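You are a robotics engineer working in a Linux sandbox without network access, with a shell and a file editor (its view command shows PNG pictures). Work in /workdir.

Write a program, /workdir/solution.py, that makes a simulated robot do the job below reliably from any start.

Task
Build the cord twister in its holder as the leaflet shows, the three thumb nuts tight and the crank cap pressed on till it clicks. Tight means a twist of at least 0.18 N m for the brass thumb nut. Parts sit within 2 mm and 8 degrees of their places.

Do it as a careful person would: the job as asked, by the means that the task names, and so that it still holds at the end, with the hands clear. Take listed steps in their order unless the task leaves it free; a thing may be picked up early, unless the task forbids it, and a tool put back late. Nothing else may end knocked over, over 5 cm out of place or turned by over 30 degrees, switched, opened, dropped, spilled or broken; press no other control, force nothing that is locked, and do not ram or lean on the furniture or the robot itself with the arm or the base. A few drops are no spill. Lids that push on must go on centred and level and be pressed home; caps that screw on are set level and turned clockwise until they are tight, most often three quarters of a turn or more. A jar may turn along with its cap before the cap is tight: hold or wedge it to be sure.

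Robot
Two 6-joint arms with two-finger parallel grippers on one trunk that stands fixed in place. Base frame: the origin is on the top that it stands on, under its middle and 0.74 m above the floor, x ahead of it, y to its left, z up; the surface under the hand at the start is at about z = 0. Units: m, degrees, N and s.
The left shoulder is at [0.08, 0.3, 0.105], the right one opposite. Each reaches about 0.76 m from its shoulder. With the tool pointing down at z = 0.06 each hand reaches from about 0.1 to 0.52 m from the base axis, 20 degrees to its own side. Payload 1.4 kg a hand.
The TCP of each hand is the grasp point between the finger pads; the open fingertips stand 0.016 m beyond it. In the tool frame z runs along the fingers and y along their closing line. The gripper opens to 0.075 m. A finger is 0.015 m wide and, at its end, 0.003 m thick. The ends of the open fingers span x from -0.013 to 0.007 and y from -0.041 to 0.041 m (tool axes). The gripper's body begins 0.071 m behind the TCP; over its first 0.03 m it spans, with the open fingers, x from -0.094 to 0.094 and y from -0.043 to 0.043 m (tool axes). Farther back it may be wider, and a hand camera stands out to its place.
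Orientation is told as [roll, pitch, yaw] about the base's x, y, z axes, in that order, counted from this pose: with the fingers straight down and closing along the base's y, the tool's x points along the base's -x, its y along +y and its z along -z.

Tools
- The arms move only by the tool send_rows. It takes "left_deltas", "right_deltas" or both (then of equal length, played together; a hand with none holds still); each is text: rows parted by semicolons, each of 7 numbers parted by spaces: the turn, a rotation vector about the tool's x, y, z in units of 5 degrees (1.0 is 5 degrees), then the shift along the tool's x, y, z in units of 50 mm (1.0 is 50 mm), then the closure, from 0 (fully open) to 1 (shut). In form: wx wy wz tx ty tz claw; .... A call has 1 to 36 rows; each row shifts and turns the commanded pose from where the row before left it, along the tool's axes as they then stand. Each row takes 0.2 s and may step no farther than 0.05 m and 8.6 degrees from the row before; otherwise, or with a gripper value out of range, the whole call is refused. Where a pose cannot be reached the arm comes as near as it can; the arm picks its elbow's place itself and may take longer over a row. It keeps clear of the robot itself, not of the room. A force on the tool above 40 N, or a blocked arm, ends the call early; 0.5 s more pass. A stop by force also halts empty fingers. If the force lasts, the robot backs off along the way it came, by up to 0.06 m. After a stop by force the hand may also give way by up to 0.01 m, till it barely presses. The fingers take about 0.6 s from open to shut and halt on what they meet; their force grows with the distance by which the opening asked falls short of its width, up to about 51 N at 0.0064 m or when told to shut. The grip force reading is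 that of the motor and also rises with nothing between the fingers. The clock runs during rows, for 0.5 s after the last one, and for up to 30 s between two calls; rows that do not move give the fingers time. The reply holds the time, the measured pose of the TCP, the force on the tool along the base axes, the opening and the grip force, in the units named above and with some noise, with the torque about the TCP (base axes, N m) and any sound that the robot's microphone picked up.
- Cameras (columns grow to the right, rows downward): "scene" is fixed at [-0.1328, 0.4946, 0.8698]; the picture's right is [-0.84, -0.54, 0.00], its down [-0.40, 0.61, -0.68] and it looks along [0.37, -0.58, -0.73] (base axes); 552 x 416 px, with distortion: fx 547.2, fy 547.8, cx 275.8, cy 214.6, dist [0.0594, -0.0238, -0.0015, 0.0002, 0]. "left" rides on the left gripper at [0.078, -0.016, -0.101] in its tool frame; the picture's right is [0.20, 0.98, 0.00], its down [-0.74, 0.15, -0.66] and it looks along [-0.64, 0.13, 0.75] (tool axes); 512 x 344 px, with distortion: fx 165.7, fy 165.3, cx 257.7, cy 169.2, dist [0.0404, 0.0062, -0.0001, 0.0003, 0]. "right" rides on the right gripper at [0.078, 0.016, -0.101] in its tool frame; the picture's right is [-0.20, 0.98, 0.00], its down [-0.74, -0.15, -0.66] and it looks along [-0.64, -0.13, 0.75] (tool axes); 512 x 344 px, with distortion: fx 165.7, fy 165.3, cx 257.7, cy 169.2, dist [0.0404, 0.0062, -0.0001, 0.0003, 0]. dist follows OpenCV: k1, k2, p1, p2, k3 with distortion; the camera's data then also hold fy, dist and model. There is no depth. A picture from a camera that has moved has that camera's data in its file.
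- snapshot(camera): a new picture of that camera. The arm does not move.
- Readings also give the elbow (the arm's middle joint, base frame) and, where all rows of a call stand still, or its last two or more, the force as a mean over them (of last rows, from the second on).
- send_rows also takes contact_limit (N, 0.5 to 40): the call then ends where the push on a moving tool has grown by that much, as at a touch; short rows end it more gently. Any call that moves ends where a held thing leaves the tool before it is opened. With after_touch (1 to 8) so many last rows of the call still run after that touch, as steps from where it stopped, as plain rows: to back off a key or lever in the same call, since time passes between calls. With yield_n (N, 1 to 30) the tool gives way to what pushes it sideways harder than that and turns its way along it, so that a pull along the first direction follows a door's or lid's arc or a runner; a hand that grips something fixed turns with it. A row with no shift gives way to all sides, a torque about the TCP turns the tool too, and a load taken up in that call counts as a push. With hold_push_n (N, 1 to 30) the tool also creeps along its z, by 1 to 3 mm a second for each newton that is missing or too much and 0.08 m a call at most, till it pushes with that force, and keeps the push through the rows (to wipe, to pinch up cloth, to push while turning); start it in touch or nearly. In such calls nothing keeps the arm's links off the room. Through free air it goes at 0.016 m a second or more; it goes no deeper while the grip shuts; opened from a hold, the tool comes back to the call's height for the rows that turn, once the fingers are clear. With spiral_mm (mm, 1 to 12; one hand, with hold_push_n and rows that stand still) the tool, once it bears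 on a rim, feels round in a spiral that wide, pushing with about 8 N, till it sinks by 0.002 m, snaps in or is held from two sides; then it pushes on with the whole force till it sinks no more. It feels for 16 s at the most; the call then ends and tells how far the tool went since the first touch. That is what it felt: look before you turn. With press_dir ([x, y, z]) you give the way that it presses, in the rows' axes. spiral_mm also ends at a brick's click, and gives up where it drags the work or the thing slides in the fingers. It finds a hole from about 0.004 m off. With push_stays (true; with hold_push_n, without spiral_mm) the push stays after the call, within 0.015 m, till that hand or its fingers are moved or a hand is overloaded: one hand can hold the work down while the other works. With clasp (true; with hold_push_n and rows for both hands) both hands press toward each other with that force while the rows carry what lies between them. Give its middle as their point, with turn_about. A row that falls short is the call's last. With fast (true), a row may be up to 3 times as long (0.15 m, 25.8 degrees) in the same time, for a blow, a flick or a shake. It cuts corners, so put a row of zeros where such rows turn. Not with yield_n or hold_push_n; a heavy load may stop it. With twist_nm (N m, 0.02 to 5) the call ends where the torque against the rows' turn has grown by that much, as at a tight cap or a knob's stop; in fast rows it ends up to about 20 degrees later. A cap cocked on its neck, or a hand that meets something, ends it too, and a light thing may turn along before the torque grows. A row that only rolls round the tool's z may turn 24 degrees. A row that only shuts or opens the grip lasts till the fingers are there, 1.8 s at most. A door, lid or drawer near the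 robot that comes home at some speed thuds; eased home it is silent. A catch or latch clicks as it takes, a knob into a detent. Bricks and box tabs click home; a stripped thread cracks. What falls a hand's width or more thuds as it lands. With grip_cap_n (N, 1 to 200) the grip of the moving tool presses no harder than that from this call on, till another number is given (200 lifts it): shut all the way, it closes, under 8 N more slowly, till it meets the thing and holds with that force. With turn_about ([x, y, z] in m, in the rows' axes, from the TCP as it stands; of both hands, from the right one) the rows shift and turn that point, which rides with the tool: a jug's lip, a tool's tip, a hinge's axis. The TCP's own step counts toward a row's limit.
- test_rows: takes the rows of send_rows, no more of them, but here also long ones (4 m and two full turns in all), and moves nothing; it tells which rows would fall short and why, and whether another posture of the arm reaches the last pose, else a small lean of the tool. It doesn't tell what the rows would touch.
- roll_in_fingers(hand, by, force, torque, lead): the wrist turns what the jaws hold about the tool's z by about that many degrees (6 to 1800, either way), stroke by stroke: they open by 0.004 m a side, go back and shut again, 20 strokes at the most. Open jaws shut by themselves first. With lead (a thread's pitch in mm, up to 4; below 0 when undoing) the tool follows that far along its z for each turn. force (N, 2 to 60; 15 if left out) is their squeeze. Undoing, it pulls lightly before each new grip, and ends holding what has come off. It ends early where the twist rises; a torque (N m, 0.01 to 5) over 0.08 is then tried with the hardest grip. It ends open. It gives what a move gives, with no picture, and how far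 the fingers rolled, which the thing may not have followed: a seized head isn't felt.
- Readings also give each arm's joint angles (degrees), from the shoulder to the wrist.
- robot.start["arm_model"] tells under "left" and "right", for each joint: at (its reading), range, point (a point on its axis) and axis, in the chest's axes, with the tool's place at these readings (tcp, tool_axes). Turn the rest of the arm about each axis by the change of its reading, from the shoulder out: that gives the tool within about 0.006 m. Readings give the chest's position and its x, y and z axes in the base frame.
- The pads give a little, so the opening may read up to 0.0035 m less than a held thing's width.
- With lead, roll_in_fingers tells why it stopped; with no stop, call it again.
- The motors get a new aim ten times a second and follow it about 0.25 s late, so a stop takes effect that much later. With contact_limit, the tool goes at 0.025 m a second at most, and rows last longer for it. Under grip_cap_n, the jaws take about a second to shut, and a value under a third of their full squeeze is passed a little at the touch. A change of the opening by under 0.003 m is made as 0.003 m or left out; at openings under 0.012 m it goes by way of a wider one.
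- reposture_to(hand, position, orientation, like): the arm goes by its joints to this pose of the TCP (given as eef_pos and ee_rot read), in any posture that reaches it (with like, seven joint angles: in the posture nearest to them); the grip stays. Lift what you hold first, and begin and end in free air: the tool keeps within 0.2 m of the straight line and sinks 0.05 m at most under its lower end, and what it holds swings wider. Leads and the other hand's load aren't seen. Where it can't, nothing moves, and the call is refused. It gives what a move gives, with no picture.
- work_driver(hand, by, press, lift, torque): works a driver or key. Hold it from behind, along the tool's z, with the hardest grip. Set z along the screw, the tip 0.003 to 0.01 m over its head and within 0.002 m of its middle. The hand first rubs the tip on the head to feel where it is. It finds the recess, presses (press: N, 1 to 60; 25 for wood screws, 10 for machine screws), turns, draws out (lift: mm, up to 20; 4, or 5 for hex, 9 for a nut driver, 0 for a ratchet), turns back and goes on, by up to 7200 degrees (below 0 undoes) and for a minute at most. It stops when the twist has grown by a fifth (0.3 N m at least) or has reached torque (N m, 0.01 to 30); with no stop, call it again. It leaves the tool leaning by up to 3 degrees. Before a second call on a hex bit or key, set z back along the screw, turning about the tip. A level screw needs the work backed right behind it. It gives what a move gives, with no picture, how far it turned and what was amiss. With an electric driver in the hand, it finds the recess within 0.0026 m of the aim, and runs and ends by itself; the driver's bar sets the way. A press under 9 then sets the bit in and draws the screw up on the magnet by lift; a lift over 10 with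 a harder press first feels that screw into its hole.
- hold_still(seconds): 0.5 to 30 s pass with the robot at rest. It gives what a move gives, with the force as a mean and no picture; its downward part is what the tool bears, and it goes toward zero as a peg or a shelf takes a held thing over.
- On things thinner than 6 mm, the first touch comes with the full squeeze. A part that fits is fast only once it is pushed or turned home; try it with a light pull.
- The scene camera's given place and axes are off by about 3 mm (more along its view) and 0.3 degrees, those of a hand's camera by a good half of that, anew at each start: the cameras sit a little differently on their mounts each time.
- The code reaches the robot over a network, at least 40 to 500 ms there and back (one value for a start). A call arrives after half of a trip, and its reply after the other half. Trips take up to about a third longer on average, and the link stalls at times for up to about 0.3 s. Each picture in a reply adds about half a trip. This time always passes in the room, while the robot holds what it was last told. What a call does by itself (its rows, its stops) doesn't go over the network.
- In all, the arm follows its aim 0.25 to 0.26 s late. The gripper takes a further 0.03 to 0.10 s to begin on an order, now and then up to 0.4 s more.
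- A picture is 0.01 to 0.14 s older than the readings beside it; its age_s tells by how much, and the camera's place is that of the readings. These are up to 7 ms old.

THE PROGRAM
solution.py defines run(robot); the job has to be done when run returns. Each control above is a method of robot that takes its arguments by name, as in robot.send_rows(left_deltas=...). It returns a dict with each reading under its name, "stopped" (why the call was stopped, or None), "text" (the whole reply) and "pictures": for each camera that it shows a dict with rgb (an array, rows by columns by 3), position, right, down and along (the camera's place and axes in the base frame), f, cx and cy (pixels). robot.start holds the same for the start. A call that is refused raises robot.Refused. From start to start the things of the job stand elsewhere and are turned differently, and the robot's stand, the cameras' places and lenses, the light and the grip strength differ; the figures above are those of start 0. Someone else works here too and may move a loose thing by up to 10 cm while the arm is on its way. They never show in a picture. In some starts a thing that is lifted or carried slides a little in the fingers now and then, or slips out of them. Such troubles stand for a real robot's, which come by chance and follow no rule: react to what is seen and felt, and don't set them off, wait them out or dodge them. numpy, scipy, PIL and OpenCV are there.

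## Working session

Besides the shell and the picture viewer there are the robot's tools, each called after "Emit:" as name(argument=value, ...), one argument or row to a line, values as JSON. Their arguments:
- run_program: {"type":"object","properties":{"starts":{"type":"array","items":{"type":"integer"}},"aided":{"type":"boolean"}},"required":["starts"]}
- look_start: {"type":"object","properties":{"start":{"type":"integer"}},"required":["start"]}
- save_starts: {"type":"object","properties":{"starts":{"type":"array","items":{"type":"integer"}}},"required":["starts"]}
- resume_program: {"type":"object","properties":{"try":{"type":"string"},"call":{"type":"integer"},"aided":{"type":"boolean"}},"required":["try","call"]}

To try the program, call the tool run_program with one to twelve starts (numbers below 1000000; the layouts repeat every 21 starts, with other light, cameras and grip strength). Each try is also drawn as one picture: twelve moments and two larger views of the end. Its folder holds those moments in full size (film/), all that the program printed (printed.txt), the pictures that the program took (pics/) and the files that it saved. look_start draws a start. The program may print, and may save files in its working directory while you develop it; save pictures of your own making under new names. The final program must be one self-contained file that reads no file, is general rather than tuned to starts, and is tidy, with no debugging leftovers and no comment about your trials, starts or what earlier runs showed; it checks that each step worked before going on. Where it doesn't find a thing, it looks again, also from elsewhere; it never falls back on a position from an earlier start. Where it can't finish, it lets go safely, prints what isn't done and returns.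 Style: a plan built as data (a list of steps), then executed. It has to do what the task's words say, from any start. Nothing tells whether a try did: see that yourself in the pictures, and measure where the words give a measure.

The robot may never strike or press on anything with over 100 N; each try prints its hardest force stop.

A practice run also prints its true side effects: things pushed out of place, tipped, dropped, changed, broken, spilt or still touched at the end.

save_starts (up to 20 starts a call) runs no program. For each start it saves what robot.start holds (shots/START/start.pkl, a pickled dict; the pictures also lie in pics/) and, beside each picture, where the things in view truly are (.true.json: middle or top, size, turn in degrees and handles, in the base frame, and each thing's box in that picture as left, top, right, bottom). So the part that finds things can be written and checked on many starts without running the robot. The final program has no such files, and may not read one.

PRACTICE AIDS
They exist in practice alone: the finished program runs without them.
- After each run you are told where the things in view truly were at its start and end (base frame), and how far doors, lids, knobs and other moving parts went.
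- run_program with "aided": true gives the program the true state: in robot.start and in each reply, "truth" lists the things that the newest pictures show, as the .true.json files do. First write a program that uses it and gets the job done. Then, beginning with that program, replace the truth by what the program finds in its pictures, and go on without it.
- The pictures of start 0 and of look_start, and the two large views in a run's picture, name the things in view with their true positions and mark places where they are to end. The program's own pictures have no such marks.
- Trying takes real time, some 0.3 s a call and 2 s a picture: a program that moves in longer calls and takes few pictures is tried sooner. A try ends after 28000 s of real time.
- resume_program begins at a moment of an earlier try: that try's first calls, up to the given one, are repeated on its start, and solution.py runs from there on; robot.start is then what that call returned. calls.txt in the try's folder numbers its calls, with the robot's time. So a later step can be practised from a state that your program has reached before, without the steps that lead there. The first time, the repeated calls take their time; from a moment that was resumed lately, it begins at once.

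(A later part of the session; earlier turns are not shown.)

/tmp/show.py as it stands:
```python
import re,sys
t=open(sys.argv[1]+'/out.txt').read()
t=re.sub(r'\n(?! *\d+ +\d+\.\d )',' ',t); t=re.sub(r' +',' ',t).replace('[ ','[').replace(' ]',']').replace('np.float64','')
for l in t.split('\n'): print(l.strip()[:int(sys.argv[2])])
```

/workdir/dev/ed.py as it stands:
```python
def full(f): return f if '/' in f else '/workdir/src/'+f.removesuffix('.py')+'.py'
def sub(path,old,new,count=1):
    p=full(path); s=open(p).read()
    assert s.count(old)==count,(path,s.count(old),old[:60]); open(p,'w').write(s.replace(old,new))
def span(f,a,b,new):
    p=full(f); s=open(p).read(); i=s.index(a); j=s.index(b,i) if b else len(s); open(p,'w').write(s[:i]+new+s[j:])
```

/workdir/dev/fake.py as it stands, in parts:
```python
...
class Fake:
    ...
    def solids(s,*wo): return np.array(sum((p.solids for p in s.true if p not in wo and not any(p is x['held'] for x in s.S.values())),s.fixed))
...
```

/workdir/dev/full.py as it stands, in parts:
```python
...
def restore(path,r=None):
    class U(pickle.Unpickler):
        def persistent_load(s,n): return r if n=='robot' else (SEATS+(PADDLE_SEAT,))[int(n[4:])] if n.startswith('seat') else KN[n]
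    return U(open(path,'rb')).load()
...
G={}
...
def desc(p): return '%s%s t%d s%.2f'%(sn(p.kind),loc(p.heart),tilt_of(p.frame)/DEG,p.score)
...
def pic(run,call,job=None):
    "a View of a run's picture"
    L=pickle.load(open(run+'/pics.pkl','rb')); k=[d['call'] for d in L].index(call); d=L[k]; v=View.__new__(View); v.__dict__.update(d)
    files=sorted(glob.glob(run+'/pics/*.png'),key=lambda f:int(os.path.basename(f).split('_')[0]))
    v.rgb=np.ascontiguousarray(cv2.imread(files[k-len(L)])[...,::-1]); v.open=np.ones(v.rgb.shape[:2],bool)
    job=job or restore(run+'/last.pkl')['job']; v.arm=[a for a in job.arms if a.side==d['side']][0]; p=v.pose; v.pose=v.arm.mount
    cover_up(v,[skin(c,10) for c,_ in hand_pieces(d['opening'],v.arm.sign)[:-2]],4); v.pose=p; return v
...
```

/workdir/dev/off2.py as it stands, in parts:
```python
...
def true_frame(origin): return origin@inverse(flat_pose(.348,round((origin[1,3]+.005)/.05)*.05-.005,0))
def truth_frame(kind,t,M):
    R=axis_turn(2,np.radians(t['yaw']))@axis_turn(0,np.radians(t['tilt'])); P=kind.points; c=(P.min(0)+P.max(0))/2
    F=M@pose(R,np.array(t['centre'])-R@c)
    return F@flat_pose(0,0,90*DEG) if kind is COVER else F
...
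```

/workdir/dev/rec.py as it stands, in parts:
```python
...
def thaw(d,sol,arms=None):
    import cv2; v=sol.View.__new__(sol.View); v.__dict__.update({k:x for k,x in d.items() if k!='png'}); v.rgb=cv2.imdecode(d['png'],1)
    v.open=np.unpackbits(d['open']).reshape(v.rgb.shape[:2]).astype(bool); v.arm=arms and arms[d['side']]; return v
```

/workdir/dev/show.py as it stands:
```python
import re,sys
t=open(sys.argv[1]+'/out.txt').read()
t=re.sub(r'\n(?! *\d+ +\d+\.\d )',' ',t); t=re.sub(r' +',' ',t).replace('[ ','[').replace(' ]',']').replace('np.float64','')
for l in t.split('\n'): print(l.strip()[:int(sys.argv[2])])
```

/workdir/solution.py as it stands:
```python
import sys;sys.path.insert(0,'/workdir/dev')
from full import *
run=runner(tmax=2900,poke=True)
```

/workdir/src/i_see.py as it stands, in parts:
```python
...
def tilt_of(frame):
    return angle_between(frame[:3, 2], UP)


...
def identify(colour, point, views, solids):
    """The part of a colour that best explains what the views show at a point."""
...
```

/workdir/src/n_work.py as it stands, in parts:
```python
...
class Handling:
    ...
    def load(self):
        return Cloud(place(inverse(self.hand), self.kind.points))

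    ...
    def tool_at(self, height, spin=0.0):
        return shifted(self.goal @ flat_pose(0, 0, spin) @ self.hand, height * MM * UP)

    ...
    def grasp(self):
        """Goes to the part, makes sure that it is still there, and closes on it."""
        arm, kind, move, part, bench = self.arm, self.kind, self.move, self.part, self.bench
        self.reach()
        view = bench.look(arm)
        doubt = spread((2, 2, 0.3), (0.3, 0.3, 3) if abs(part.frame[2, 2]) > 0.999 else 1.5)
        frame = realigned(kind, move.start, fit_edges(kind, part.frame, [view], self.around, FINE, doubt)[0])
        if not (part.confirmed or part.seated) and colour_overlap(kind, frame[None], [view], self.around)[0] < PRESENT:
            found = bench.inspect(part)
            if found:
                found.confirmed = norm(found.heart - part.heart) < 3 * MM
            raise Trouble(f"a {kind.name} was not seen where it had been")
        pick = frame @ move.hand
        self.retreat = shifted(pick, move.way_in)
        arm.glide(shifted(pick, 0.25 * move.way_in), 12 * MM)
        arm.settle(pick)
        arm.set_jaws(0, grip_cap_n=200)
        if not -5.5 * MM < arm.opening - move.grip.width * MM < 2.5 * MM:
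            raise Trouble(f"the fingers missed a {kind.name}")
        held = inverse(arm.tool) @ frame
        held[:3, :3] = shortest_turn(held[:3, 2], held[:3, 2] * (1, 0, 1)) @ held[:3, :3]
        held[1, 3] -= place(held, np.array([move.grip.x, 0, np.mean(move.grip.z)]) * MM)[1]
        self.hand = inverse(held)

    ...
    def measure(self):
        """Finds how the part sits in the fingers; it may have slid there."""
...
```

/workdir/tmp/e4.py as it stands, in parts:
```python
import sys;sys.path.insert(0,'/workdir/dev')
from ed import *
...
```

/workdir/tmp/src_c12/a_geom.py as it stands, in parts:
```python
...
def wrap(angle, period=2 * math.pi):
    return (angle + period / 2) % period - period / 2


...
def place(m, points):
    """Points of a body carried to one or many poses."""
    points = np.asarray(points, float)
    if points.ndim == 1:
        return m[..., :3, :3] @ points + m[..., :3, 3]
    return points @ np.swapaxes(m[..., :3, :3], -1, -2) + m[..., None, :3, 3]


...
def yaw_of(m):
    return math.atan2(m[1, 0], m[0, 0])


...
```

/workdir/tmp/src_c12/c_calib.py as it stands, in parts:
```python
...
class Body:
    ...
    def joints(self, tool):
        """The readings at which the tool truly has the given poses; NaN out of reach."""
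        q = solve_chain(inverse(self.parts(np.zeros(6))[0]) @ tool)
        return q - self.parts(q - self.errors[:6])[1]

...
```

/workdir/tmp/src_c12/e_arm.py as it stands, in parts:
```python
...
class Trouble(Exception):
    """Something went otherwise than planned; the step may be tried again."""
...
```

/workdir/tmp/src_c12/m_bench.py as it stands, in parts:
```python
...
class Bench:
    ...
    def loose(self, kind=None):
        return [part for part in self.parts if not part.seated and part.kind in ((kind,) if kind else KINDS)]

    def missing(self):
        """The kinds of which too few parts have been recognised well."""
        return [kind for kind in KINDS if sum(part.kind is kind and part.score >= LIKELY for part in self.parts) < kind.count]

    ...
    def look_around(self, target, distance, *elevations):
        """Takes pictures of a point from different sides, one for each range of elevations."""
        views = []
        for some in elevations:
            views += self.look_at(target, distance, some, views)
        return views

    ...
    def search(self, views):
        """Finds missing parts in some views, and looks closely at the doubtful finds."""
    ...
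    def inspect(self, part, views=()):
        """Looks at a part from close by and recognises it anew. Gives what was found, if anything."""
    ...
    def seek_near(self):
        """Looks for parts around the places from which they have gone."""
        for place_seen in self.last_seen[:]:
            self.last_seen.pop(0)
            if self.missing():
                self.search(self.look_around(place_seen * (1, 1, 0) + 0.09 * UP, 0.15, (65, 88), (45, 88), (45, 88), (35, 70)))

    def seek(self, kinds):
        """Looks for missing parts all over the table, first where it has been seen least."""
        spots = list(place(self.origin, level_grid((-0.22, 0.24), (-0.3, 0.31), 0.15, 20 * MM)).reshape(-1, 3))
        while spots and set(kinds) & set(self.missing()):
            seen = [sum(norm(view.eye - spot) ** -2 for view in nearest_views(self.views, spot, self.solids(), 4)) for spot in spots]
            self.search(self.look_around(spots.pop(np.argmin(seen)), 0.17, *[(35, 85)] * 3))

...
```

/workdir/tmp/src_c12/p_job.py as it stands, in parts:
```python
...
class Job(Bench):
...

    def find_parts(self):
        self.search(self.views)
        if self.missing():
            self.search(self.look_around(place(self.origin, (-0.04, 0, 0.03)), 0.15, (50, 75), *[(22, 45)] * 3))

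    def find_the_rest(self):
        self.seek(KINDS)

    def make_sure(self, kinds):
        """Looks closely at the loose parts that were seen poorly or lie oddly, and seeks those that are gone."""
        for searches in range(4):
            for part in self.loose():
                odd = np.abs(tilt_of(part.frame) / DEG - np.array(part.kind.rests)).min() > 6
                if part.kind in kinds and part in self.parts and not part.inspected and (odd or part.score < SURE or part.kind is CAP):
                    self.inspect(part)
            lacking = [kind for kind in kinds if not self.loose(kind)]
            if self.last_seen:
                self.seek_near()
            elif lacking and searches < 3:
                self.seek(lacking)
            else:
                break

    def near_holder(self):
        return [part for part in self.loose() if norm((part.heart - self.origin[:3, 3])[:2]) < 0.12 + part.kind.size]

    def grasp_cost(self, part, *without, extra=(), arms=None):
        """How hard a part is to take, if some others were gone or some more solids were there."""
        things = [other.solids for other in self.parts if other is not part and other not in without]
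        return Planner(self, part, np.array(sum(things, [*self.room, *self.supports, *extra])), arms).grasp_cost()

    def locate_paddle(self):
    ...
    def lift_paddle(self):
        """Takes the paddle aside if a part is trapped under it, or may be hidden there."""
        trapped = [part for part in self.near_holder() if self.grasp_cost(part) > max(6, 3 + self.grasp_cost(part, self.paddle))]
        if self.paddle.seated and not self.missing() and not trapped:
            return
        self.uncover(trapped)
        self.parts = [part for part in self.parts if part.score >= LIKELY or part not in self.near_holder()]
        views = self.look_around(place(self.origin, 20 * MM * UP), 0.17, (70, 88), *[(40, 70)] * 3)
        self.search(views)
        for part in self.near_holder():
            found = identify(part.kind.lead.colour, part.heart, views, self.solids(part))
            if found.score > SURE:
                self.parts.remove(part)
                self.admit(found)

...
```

```bash
cd /workdir; export OMP_NUM_THREADS=1 OPENBLAS_NUM_THREADS=1; cat > tmp/e5.py <<'E'
import sys;sys.path.insert(0,'/workdir/dev')
from ed import *
span('p_job','''    def find_parts(self):''','''    def near_holder(self):''','''    def find_parts(self):
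        self.search(self.views)
        self.examine(KINDS, self.views)
        if self.missing():
            views = self.look_around(place(self.origin, (-0.04, 0, 0.03)), 0.15, (50, 75), *[(22, 45)] * 3)
            self.search(views)
            self.examine(KINDS, views)

    def find_the_rest(self):
        self.seek(KINDS)

    def examine(self, kinds, views=()):
        """Looks closely at the loose parts that were seen poorly or lie oddly, and around the places of those that are gone."""
        for _ in range(3):
            for part in self.loose():
                odd = np.abs(tilt_of(part.frame) / DEG - np.array(part.kind.rests)).min() > 6
                if part.kind in kinds and part in self.parts and not part.inspected and (odd or part.score < SURE or part.kind is CAP):
                    self.inspect(part, views)
            if not self.last_seen:
                break
            self.seek_near()
            views = ()

    def make_sure(self, kinds):
        """Sees to it that a loose part of each kind is known well, seeking it all over the table if need be."""
        self.examine(kinds)
        for _ in range(3):
            self.seek([kind for kind in kinds if not self.loose(kind)])
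            self.examine(kinds)

''')
E
python tmp/e5.py; for r in runs/047_* runs/045_*; do python dev/show.py $r 200 | awk '/ PLAN /{k=$4; sub(/\[.*/,"",k); for(i=1;i<=NF;i++) if($i ~ /^g[0-9]/) g=$i} / grasp ov/{print k,g,$5}'; done | sort | awk '{k=$1" "$2; v=substr($3,5); a[k]=a[k]" "v} END{for(k in a) print k,a[k]}' | sort | awk '{printf "%s %s:",$1,$2; delete c; for(i=3;i<=NF;i++) c[$i]++; for(v in c) printf " %s(%d)",v,c[v]; print ""}'
```

```text
bush g17: 15.2(1) 15.3(3) 15.4(8) 15.5(13) 15.6(18) 15.7(12) 15.8(16) 15.9(2)
cap g16: 14.6(3) 18.0(1) 14.7(6) 14.8(11) 14.9(6) 14.4(1) 15.0(5)
cover g22: 20.5(6) 21.1(1) 20.6(3) 20.7(5) 20.8(10) 20.9(1)
crank g15: 14.6(1) 14.4(1)
crank g18: 16.9(4) 17.0(10) 17.1(1) 17.2(3) 16.7(1) 17.3(1) 16.8(5)
drive g10: 8.4(2) 9.0(2) 8.5(2) 8.6(10) 8.7(2) 8.8(3) 8.9(1)
nut g26: 24.4(4) 25.0(1) 24.5(8) 24.6(21) 24.7(4) 24.8(14) 24.9(1) 24.0(5) 24.1(9) 24.2(5) 24.3(9)
open29.2 :
open29.3 :
open29.4 :
open29.5 :
pinion g13.5: 11.8(1) 11.9(3) 12.0(3) 12.1(1) 12.2(6)
pinion g28: 26.7(8) 11.8(1) 11.9(4) 25.4(3) 26.0(2) 25.5(1) 26.1(1) 25.6(5) 22.8(1) 26.2(2) 25.7(12) 25.8(10) 26.4(9) 25.9(11) 12.0(4) 26.5(12) 12.1(3) 26.6(22) 12.2(7)
spacer g14: 12.4(4) 13.0(5) 12.5(13) 12.6(16) 12.7(14) 12.8(11) 12.9(16)
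```

```bash
cd /workdir; export OMP_NUM_THREADS=1 OPENBLAS_NUM_THREADS=1; cat > tmp/e6.py <<'E'
import sys;sys.path.insert(0,'/workdir/dev')
from ed import *
sub('p_job','''        self.examine(KINDS, self.views)
        if self.missing():
            views = self.look_around(place(self.origin, (-0.04, 0, 0.03)), 0.15, (50, 75), *[(22, 45)] * 3)
            self.search(views)
            self.examine(KINDS, views)
''','''        self.examine(KINDS)
        if self.missing():
            self.search(self.look_around(place(self.origin, (-0.04, 0, 0.03)), 0.15, (50, 75), *[(22, 45)] * 3))
            self.examine(KINDS)
''')
sub('p_job','def examine(self, kinds, views=()):','def examine(self, kinds):')
sub('p_job','''                    self.inspect(part, views)
            if not self.last_seen:
                break
            self.seek_near()
            views = ()
''','''                    self.inspect(part)
            if not self.last_seen:
                break
            self.seek_near()
''')
sub('n_work','MM < 2.5 * MM:\n            raise Trouble(f"the fingers missed a {kind.name}")','MM < MM:\n            raise Trouble(f"the fingers missed a {kind.name}")')
E
python tmp/e6.py; cat dev/fake.py | head -90
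```

```text
"dry runs without physics or pictures: python dev/fake.py BENCH[,BENCH..] seed drop_prob [v]"
import sys;sys.path.insert(0,'/workdir/dev')
from full import *
import types
class Fake:
    class Refused(Exception): pass
    def __init__(s,b,seed,drop,verbose):
        s.start=b.start; s.rng=np.random.default_rng(seed); s.drop=drop; s.t=0; s.n=0; s.v=verbose; s.b=b; s.notes=[]
        s.true=[Part(PADDLE,b.origin.copy())]+true_parts(b.truth,b.M); s.fixed=b.room+b.supports; s.home=b.origin.copy()
        s.S={a.side:dict(a=a,cmd=a.told_pose(a.parked),op=.075,held=None,cap=200,fuse=None) for a in b.arms}
    def log(s,*a):
        if s.v or a[0] in('TROUBLE','HIT','DROP','FAILED','SHOVE'): print('%4d %5.0f'%(s.n,s.t),*a,flush=True)
    def solids(s,*wo): return np.array(sum((p.solids for p in s.true if p not in wo and not any(p is x['held'] for x in s.S.values())),s.fixed))
    def near(s,kind,p,r):
        c=[t for t in s.true if t.kind is kind and norm(t.heart-p)<r]; return min(c,key=lambda t:norm(t.heart-p)) if c else None
    def fall(s,p):
        for k in range(300):
            if p.kind is PADDLE: R=axis_turn(2,s.rng.normal(0,.2))@p.frame[:3,:3]
            else: R=axis_turn(2,s.rng.uniform(0,7))@(axis_turn(0,90*DEG*s.rng.choice((0,0,1,-1))) if p.kind is CRANK else axis_turn(1,s.rng.choice(p.kind.rests)*DEG))
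            xy=p.heart*(1,1,0)+s.rng.normal(0,.025+k*.0003,3)*(1,1,0); F=pose(R,xy-R@p.kind.heart); S=s.solids(p)
            top=.2-min(first_hits(S,xy+.2*UP,(xy-.8*UP)[None]).min(),.2) if s.rng.random()<.9 else .01*(signed_distance(S,xy+.005*UP).min()<0)
            F[2,3]+=top-place(F,p.kind.points)[:,2].min(); P=place(F,p.kind.points)
            if signed_distance(S,P).min()>-.5*MM and signed_distance(S,P[P[:,2]<top+MM]).min(1).max()<1.5*MM and xy[0]>.03 and top<.105: p.frame=F; return
    def send_rows(s,fast=False,grip_cap_n=None,**kw):
        (key,text),=kw.items(); side=key[:-7]; X=s.S[side]; a=X['a']; rows=np.array([r.split() for r in text.split(';')],float); s.n+=1; s.t+=.7; stopped=None; extra=''
        assert len(rows)<=36 and np.isfinite(rows).all() and norm(rows[:,:3]).max()*5<(25.8 if fast else 8.6) and norm(rows[:,3:6]).max()<1.001 and 0<=rows[:,6].min()<=rows[:,6].max()<=1
        X['cap']=grip_cap_n or X['cap']; Q=[]
        for v in rows:
            s.t+=.2; c=X['cmd']@pose(turn(v[:3]*ROW_TURN),v[3:6]*ROW_SHIFT); q=a.told_joints(c)
            if not a.slack(q)>-3*DEG: extra='out of reach'; s.log('TROUBLE','reach',q/DEG); break
            X['cmd']=c; tool=a.true_pose(q); want=(1-v[6])*.075
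            if X['held']: X['held'].frame=tool@X['rel']
            if X['held'] and want>X['op']:
                p=X['held']; X['held']=None; X['fuse']=None
                for seat in SEATS+(PADDLE_SEAT,):
                    F=min(seat.frames(s.home),key=lambda F:norm(difference(F,p.frame)))
                    if seat.kind is p.kind and norm((F-realigned(p.kind,F,p.frame))[:3,3]*(1,1,.4))<6*MM: p.frame=shifted(F,-5.5*MM*UP*(X['cap']<60 and p.kind is NUT)); break
                else:
                    if tilt_of(p.frame)>.02 or p.frame[2,3]<.05: p.frame=at_rest(p.kind,p.frame,s.solids(p))
            if not X['held'] and want<X['op'] and want==0:
                line=place(tool,np.array([[x,y,z] for y in np.arange(-X['op']/2,X['op']/2,.0005) for x in(-.005,0,.005) for z in(0,.005,.010,.014)]))
                for p in sorted(s.true,key=lambda p:-(signed_distance(p.solids,line).min(1)<0).sum()):
                    y=place(inverse(tool),line[signed_distance(p.solids,line).min(1)<0])[:,1]
                    if len(y): X.update(held=p,rel=inverse(tool)@p.frame,op=np.ptp(y)-.001,from_=p.heart,fuse=s.rng.uniform(.04,.25) if s.rng.random()<s.drop else None); break
            if not X['held']: X['op']=want
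            Q.append(q)
            if X['held'] and X['fuse'] and norm(X['held'].heart-X['from_'])>X['fuse']:
                p=X['held']; X.update(held=None,op=0,fuse=None); s.fall(p); s.log('DROP',desc(p)); stopped='stopped: the held thing left the tool'; break
        if X['held'] and X['held'].kind is CAP and X['held'].frame[2,3]<.123: extra+='\nheard: snap'
        if Q and len(rows)>1:
            S=s.solids(); room=a.clearance(np.array(Q),S,X['op'])
            if room.min()<-2.5*MM and not(X['held'] and len(rows)<20 and X['held'].heart[2]>.045):
                if X['op']==0 and not X['held']:
                    tip=place(tool,(0,0,.016)); p=min(s.true[1:],key=lambda p:norm(p.heart-tip)); way=unit((tool[:3,3]-a.true_pose(Q[0])[:3,3])*(1,1,0))
                    if norm((tool-a.true_pose(Q[0]))[:2,3])>.008 and norm(p.heart-tip)<.07: p.frame=at_rest(p.kind,shifted(p.frame,((tip-p.heart)@way+(p.kind.lead.span+4)*MM)*way),s.solids(p))
                else: s.log('HIT',side,'%.1f'%(room.min()/MM),len(rows),X['held'] and sn(X['held'].kind),loc(tool[:3,3]))
        c=X['cmd']; eu=Rotation.from_matrix(c[:3,:3]@TOOL_DOWN).as_euler('xyz',degrees=True)
        return {'stopped':stopped,'text':extra,side+'_eef_pos':c[:3,3],side+'_ee_rot':eu,side+'_opening':X['op'],side+'_ft_torque':[0,0,.45 if X['cap']==46 else .06],side+'_finger_force':50}
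W={}
def patch():
    def look(arm):
        W['r'].n+=1; v=View.__new__(View); v.arm=arm; v.q=arm.q; v.pose=arm.camera(arm.q); return v
    Arm.look=look; aim0=Arm.aim
    Arm.aim=lambda s,tool,push=(0,0,0),point=(0,0,0):(aim0(s,tool,push,point),aim0(s,shifted(tool,np.clip(push,-1.2,0)*MM)))[1]
    ti=Handling.turn_in; me=Handling.mesh_in
    def mesh(s,seat): s.hover(20,12); s.lower(force=3)
    object.__setattr__(DRIVE_SEAT,'method',mesh)
    def fe(kind,frame,views,solids,tol,doubt=None):
        t=W['r'].near(kind,place(frame,kind.heart),.012); return (t.frame.copy() if t else frame),.8*bool(t),spread(.4,.5)
    sol.fit_edges=fe; sol.register=lambda *a:None; sol.tooth_phase=lambda *a:(0.,1.)
    sol.colour_overlap=lambda kind,F,*a:np.array([.9*bool(W['r'].near(kind,place(F[0],kind.heart),.004))])
    sol.appraised=lambda kind,F,*a:Part(kind,*fe(kind,F,0,0,0)[:2]); sol.find_paddle=lambda *a:(W['r'].true[0].frame.copy(),1)
    def ident(colour,p,views,solids):
        c=[t for t in W['r'].true if t.kind.lead.colour==colour and norm(t.heart-p)<.025]
        if not c or not views: return Part([k for k in KINDS if k.lead.colour==colour][0],pose(position=p),0)
        t=min(c,key=lambda t:norm(t.heart-p)); return Part(t.kind,t.frame.copy(),.8)
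    sol.identify=ident
    def search(b,views):
        r=W['r']
        for t in r.true[1:]:
            if t.kind in b.missing() and sum(angle_between(t.heart-v.eye,v.pose[:3,2])<.9 and norm(t.heart-v.eye)<.4 and in_sight(r.solids(t),v.eye,t.heart[None],.002)[0] for v in views)>1: b.admit(Part(t.kind,t.frame.copy(),.8))
    Bench.search=search
    def mv(m): return m and '%s %s c%.1f g%s o%d to %s t%d'%(desc(m.part),m.arm.side,m.cost,m.grip.width,m.opening/MM,loc(m.goal[:3,3]),tilt_of(m.goal)/DEG)
    def pl(s,o,x,t,*a):
        W['r'].log('PLAN',mv(o[0]) or 'NONE '+desc(s.part),'direct' if o[1] else 'relay','%.0fs'%t); W['r'].notes.append(sn(s.kind)[:2]+('%.0f'%o[0].cost+'r'*(not o[1]) if o[0] else 'X'))
    hook(Planner,'towards',pl)
    hook(Planner,'shove',lambda s,o,x,t:W['r'].log('SHOVE',desc(s.part),o and (o[0].side,o[2]/MM),'%.0fs'%t))
    hook(Handling,'hold_aside',lambda s,o,x,t:W['r'].notes.append('LIFT'+s.arm.side[0]))
    hook(Handling,'screw_down',lambda s,o,x,t,a:W['r'].notes.append('%s%d'%(s.arm.side[0],a/DEG+.5)))
    sol.print=lambda *a:W['r'].log('TROUBLE',*a)
```

```bash
cd /workdir; export OMP_NUM_THREADS=1 OPENBLAS_NUM_THREADS=1; cat > tmp/e7.py <<'E'
import sys;sys.path.insert(0,'/workdir/dev')
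from ed import *
sub('p_job','''            found = identify(part.kind.lead.colour, part.heart, views, self.solids(part))
''','''            found, part.inspected = identify(part.kind.lead.colour, part.heart, views, self.solids(part)), False
''')
sub('dev/fake.py',"sol.fit_edges=fe;","sol.turned_to_holes=lambda F,*a:F; sol.fit_edges=fe;")
E
python tmp/e7.py; (timeout 560 python dev/fake.py 36,39,44,42,43 1 0.0 > tmp/f1.txt 2>&1 &) ; timeout 560 python dev/fake.py 25,47,32,33,13 2 0.05 > tmp/f2.txt 2>&1; sleep 20; cut -c1-260 tmp/f1.txt tmp/f2.txt
```

```text
 416   582 SHOVE nut[-230 -211    8] t0 s0.80 ('right', array([-10.4, -48.9,   0. ])) 7s
== 36 1 True 16 t1066 cpu66 LIFTr nu4r bu1 bu1 bu2 pi-0r pi2 pi-0r pi1 pi2 dr0 sp0 sp-0 sp-0 co-0 nu-0 nuX nu-0 nuX nu0 r180 r210 r210 cr0 ca0
== 39 1 True 16 t1128 cpu58 LIFTr sp-1r nu-0r pi3r bu1 bu1 bu1 pi3 pi1 pi0 dr0 sp0 sp-0 sp-0 co1 nu-0 nu0 nu-0 r120 r150 r210 cr6r cr0 ca0
== 44 1 True 16 t987 cpu38 bu2 bu1 bu2 pi-0r pi2 pi3 pi0r pi0 dr0 sp1 sp-0 sp-0 co1 nu-0 nu-0 nu1 l150 r210 r210 cr0 ca0
== 42 1 True 16 t994 cpu73 bu-1r bu1 bu1 bu5 pi-0r pi2 pi0 pi1 dr1 sp-0 sp-0 sp-0 co-0 nu-0 nu-0 nu-0 r150 r210 r210 cr1r cr1 ca-0r ca4
== 43 1 True 16 t1117 cpu68 LIFTl nu1r bu4 bu3 bu2 pi-0r pi1 pi1 pi2 dr0 sp0 sp3r sp2 sp0 co2 nu-0 nu5r nu2 nu-0 r120 r180 r210 cr7 ca0
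 673  1090 DROP cap[ 68 -69  18] t90 s1.00
 673  1090 TROUBLE crank cap: the right arm was stopped: the held thing left the tool
== 25 2 True 16 t1174 cpu71 LIFTr nu0r nu1r bu2 bu4 bu-1r bu1 pi-1r pi-1r pi2 pi0 pi1 dr0 sp-0 sp-0 sp3 co-0 nu-0 nu-0 nu1 r150 r210 r240 cr6 ca0 ca5
== 47 2 True 16 t1143 cpu70 LIFTl ca0r sp2r bu1 bu3 bu1r bu1 pi-0r pi1 pi0r pi0 pi1 dr0 sp-0 sp-0 sp-0 co1 nu-0 nu-0 nu1 r120 r180 r210 cr2r cr0 ca0
== 32 2 True 16 t1122 cpu68 LIFTl sp-1r nu-0r bu1 bu1 bu2 pi-0r pi2 pi1 pi-0r pi1 dr0 sp0 sp-0 sp-0 co1 nu-0 nu-0 nu-0 l150 r180 r210 cr2 ca0
 183   286 SHOVE pinion[ 55 241  18] t90 s0.80 ('right', array([ 5. , 28.2,  0. ])) 9s
 666  1094 DROP cap[ 41 107   6] t0 s1.00
 666  1094 TROUBLE crank cap: the right arm was stopped: the held thing left the tool
 692  1142 SHOVE cap[ 41 107   6] t0 s0.80 None 6s
 692  1142 TROUBLE crank cap: a crank cap cannot be reached where it lies
 692  1142 SHOVE cap[ 41 107   6] t0 s0.80 None 7s
 692  1142 TROUBLE crank cap: a crank cap cannot be reached where it lies
 692  1142 SHOVE cap[ 41 107   6] t0 s0.80 None 6s
 692  1142 TROUBLE crank cap: a crank cap cannot be reached where it lies
 692  1142 SHOVE cap[ 41 107   6] t0 s0.80 None 6s
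 692  1142 TROUBLE crank cap: a crank cap cannot be reached where it lies
 692  1142 SHOVE cap[ 41 107   6] t0 s0.80 None 6s
 692  1142 TROUBLE crank cap: a crank cap cannot be reached where it lies
 692  1142 SHOVE cap[ 41 107   6] t0 s0.80 None 6s
 692  1142 TROUBLE crank cap: a crank cap cannot be reached where it lies
 692  1142 SHOVE cap[ 41 107   6] t0 s0.80 None 6s
 692  1142 TROUBLE crank cap: a crank cap cannot be reached where it lies
 692  1142 FAILED crank cap it went wrong too often
== 33 2 False 16 t1148 cpu158 LIFTr nu1r bu1 bu1 bu3 piX pi4 piX pi3r piX pi1 piX pi3r pi0 dr0 sp-0 sp3 sp-0 co-0 nu-0 nu-0 nu-0 r150 r210 r210 cr-0r cr0 ca0 caX caX caX caX caX caX caX
 637  1039 DROP crank[-38  24  36] t0 s1.00
 637  1039 TROUBLE crank: the right arm was stopped: the held thing left the tool
1030  1941 FAILED crank a crank was not found
== 13 2 False 16 t1945 cpu127 LIFTr sp2r sp3r nu6r bu3 bu1 bu1 pi-1r pi2 pi6r pi0 pi0r pi0 dr0 sp0 sp-0 sp0 co-0 nu-0 nu-0 nu0 r150 r210 r240 cr0
```

```bash
cd /workdir; export OMP_NUM_THREADS=1 OPENBLAS_NUM_THREADS=1; for r in runs/04[0-7]_*; do [ -f $r/out.txt ] && python dev/show.py $r 260 | awk -v r=${r:5} '/ PLAN /{p=$4" "$5" "$6} / grasp ov/{g=$1; gt=$2} /TROUBLE.*(left the tool|left the fingers)/{print r,p,"calls after grasp",$1-g,"dt",$2-gt,$(NF-8),$(NF-7)}'; done; for r in runs/04[0-7]_*; do [ -f $r/out.txt ] && grep -c " grasp ov" $r/out.txt; done | awk '{s+=$1} END{print "grasps",s}'
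```

```text
040_start35 nut[-136 -108 8] calls after grasp 2 dt 3.7 tool; the
040_start35 crank[-148 36 29] calls after grasp 2 dt 3.4 tool; the
043_start56 nut[132 -79 8] calls after grasp 73 dt 193.9 17 (right
043_start56 nut[132 -79 8] calls after grasp 81 dt 214.3 12 (right
043_start56 nut[132 -79 8] calls after grasp 89 dt 234.4 10 (right
043_start56 nut[132 -79 8] calls after grasp 97 dt 253.5 11 (right
043_start56 nut[132 -79 8] calls after grasp 105 dt 273 11 (right
043_start56 nut[132 -79 8] calls after grasp 113 dt 292.9 12 (right
043_start56 nut[132 -79 8] calls after grasp 121 dt 313.1 12 (right
043_start56 nut[132 -79 8] calls after grasp 129 dt 333.1 12 (right
043_start58 cap[-42 -3 16] calls after grasp 1 dt 2.5 4 (right
043_start73 nut[85 -15 18] calls after grasp 88 dt 291.3 23 (right
045_start93 nut[-76 -131 13] calls after grasp 120 dt 296.9 2 (right
047_start113 nut[-177 -117 8] calls after grasp 131 dt 268.8 2 (right
047_start121 nut[150 -15 8] calls after grasp 1 dt 2 5 (right
047_start121 nut[-200 117 13] calls after grasp 2 dt 4 7 (right
047_start121 nut[-264 -20 13] calls after grasp 2 dt 4.2 7 (right
047_start124 nut[4 10 18] calls after grasp 2 dt 3.6 5 (right
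047_start124 crank[-260 5 26] calls after grasp 2 dt 3.4 5 (right
grasps 664
```

```bash
cd /workdir; cat dev/build.sh; sh dev/build.sh; wc -l solution.py; python -m pyflakes solution.py 2>/dev/null | head; python -c "
import ast,sys
src=open('solution.py').read(); compile(src,'s','exec'); print(max(len(l) for l in src.splitlines()))"; head -40 solution.py; grep -n "open(\|print(" solution.py
```

```text
cd /workdir; cat src/*.py > solution.py; python -m pyflakes solution.py 2>/dev/null; python -c "import ast;ast.parse(open('/workdir/solution.py').read())"; wc solution.py
  2779  17365 142239 solution.py
2779 solution.py
162
import contextlib
import functools
import math
import re
from dataclasses import dataclass, replace

import cv2
import numpy as np
import scipy.sparse.csgraph
from scipy import ndimage, sparse, spatial
from scipy.spatial.transform import Rotation

cv2.setNumThreads(1)

# ---------------------------------------------------------------- geometry

MM = 0.001
DEG = math.pi / 180
EX, EY, UP = np.eye(3)
TOOL_DOWN = np.diag([-1.0, 1.0, -1.0])


def norm(v):
    return np.linalg.norm(v, axis=-1)


def unit(v):
    v = np.asarray(v, float)
    return v / np.maximum(norm(v), 1e-12)[..., None]


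def dot(a, b):
    return (a * b).sum(-1)


def wrap(angle, period=2 * math.pi):
    return (angle + period / 2) % period - period / 2


def heading(angle):
2766:            print(f"{step.name}: {trouble}")
2777:            print(f"Stopped at '{step.name}': {reason}. Not done: " + ", ".join(left.name for left in PLAN[done:-1]) + ".")
2779:    print("The cord twister is built.")
```

```bash
cd /workdir; export OMP_NUM_THREADS=1 OPENBLAS_NUM_THREADS=1; cat > tmp/t118.py <<'E'
import sys;sys.path.insert(0,'/workdir/dev')
from full import *
run='runs/047_start107'; job=restore(run+'/s16.pkl')['job']; G['job']=job; M=true_frame(job.origin)
P_=pickle.load(open(run+'/pics.pkl','rb')); L=[d['call'] for d in P_]
part=job.loose(COVER)[0]; V=[pic(run,c,job) for c in L if 446<=c<=451]
a=identify(GREEN,part.heart,V,job.solids(part)); t=[t for t in V[-1].truth if t['name']=='gear cover'][0]
print(len(V),desc(a),wrap(yaw_of(a.frame)-yaw_of(truth_frame(COVER,t,M)),120*DEG)/DEG)
job=restore(run+'/h460.pkl')['job']; h=job.handling; v=pic(run,462,job); h.arm.q=v.q; h.sight=lambda:v
before=h.frame; h.measure(); t=[t for t in v.truth if t['name']=='gear cover'][0]
print([wrap(yaw_of(F)-yaw_of(truth_frame(COVER,t,M)),120*DEG)/DEG for F in(before,h.frame)],np.degrees(h.arm.joints(h.tool_at(0))))
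# whole searches on two saved surveys
for run in('runs/047_start121','runs/047_start123'):
    job=restore(run+'/s1.pkl')['job']; G['job']=job; job.views=[thaw(d,sol,{a.side:a for a in job.arms}) for d in pickle.load(open(run+'/views.pkl','rb'))]
    job.inspect=lambda *a:None; t0=time.process_time(); job.search(job.views); print('%.0fs'%(time.process_time()-t0),[desc(p) for p in job.loose() if p.kind in(NUT,BUSH,COVER)])
E
python tmp/t118.py; cp solution.py tmp/solution_c13a.py
```

```text
2 cover[  80 -187   13] t0 s0.82 -0.4357878798070775
[-55.20735308705937, 0.01688586185777373] [ 41.1  20.5  82.4  68.3 -11.  -53. ]
89s ['cover[  95 -195   13] t0 s0.74', 'nut[149 -15   8] t0 s0.77', 'bush[115  81   9] t0 s0.70', 'bush[-166  325    9] t0 s0.65', 'bush[-200   -3    9] t0 s0.63', 'nut[-152   77    6] t179 s0.61', 'nut[-183   38    8] t0 s0.61']
81s ['cover[  94 -195   13] t0 s0.77', 'nut[145 -26   8] t0 s0.84', 'bush[-185  169    9] t0 s0.74', 'nut[-116 -105    9] t15 s0.70', 'bush[-176  -50    9] t0 s0.62', 'bush[-207 -155    9] t0 s0.65']
```

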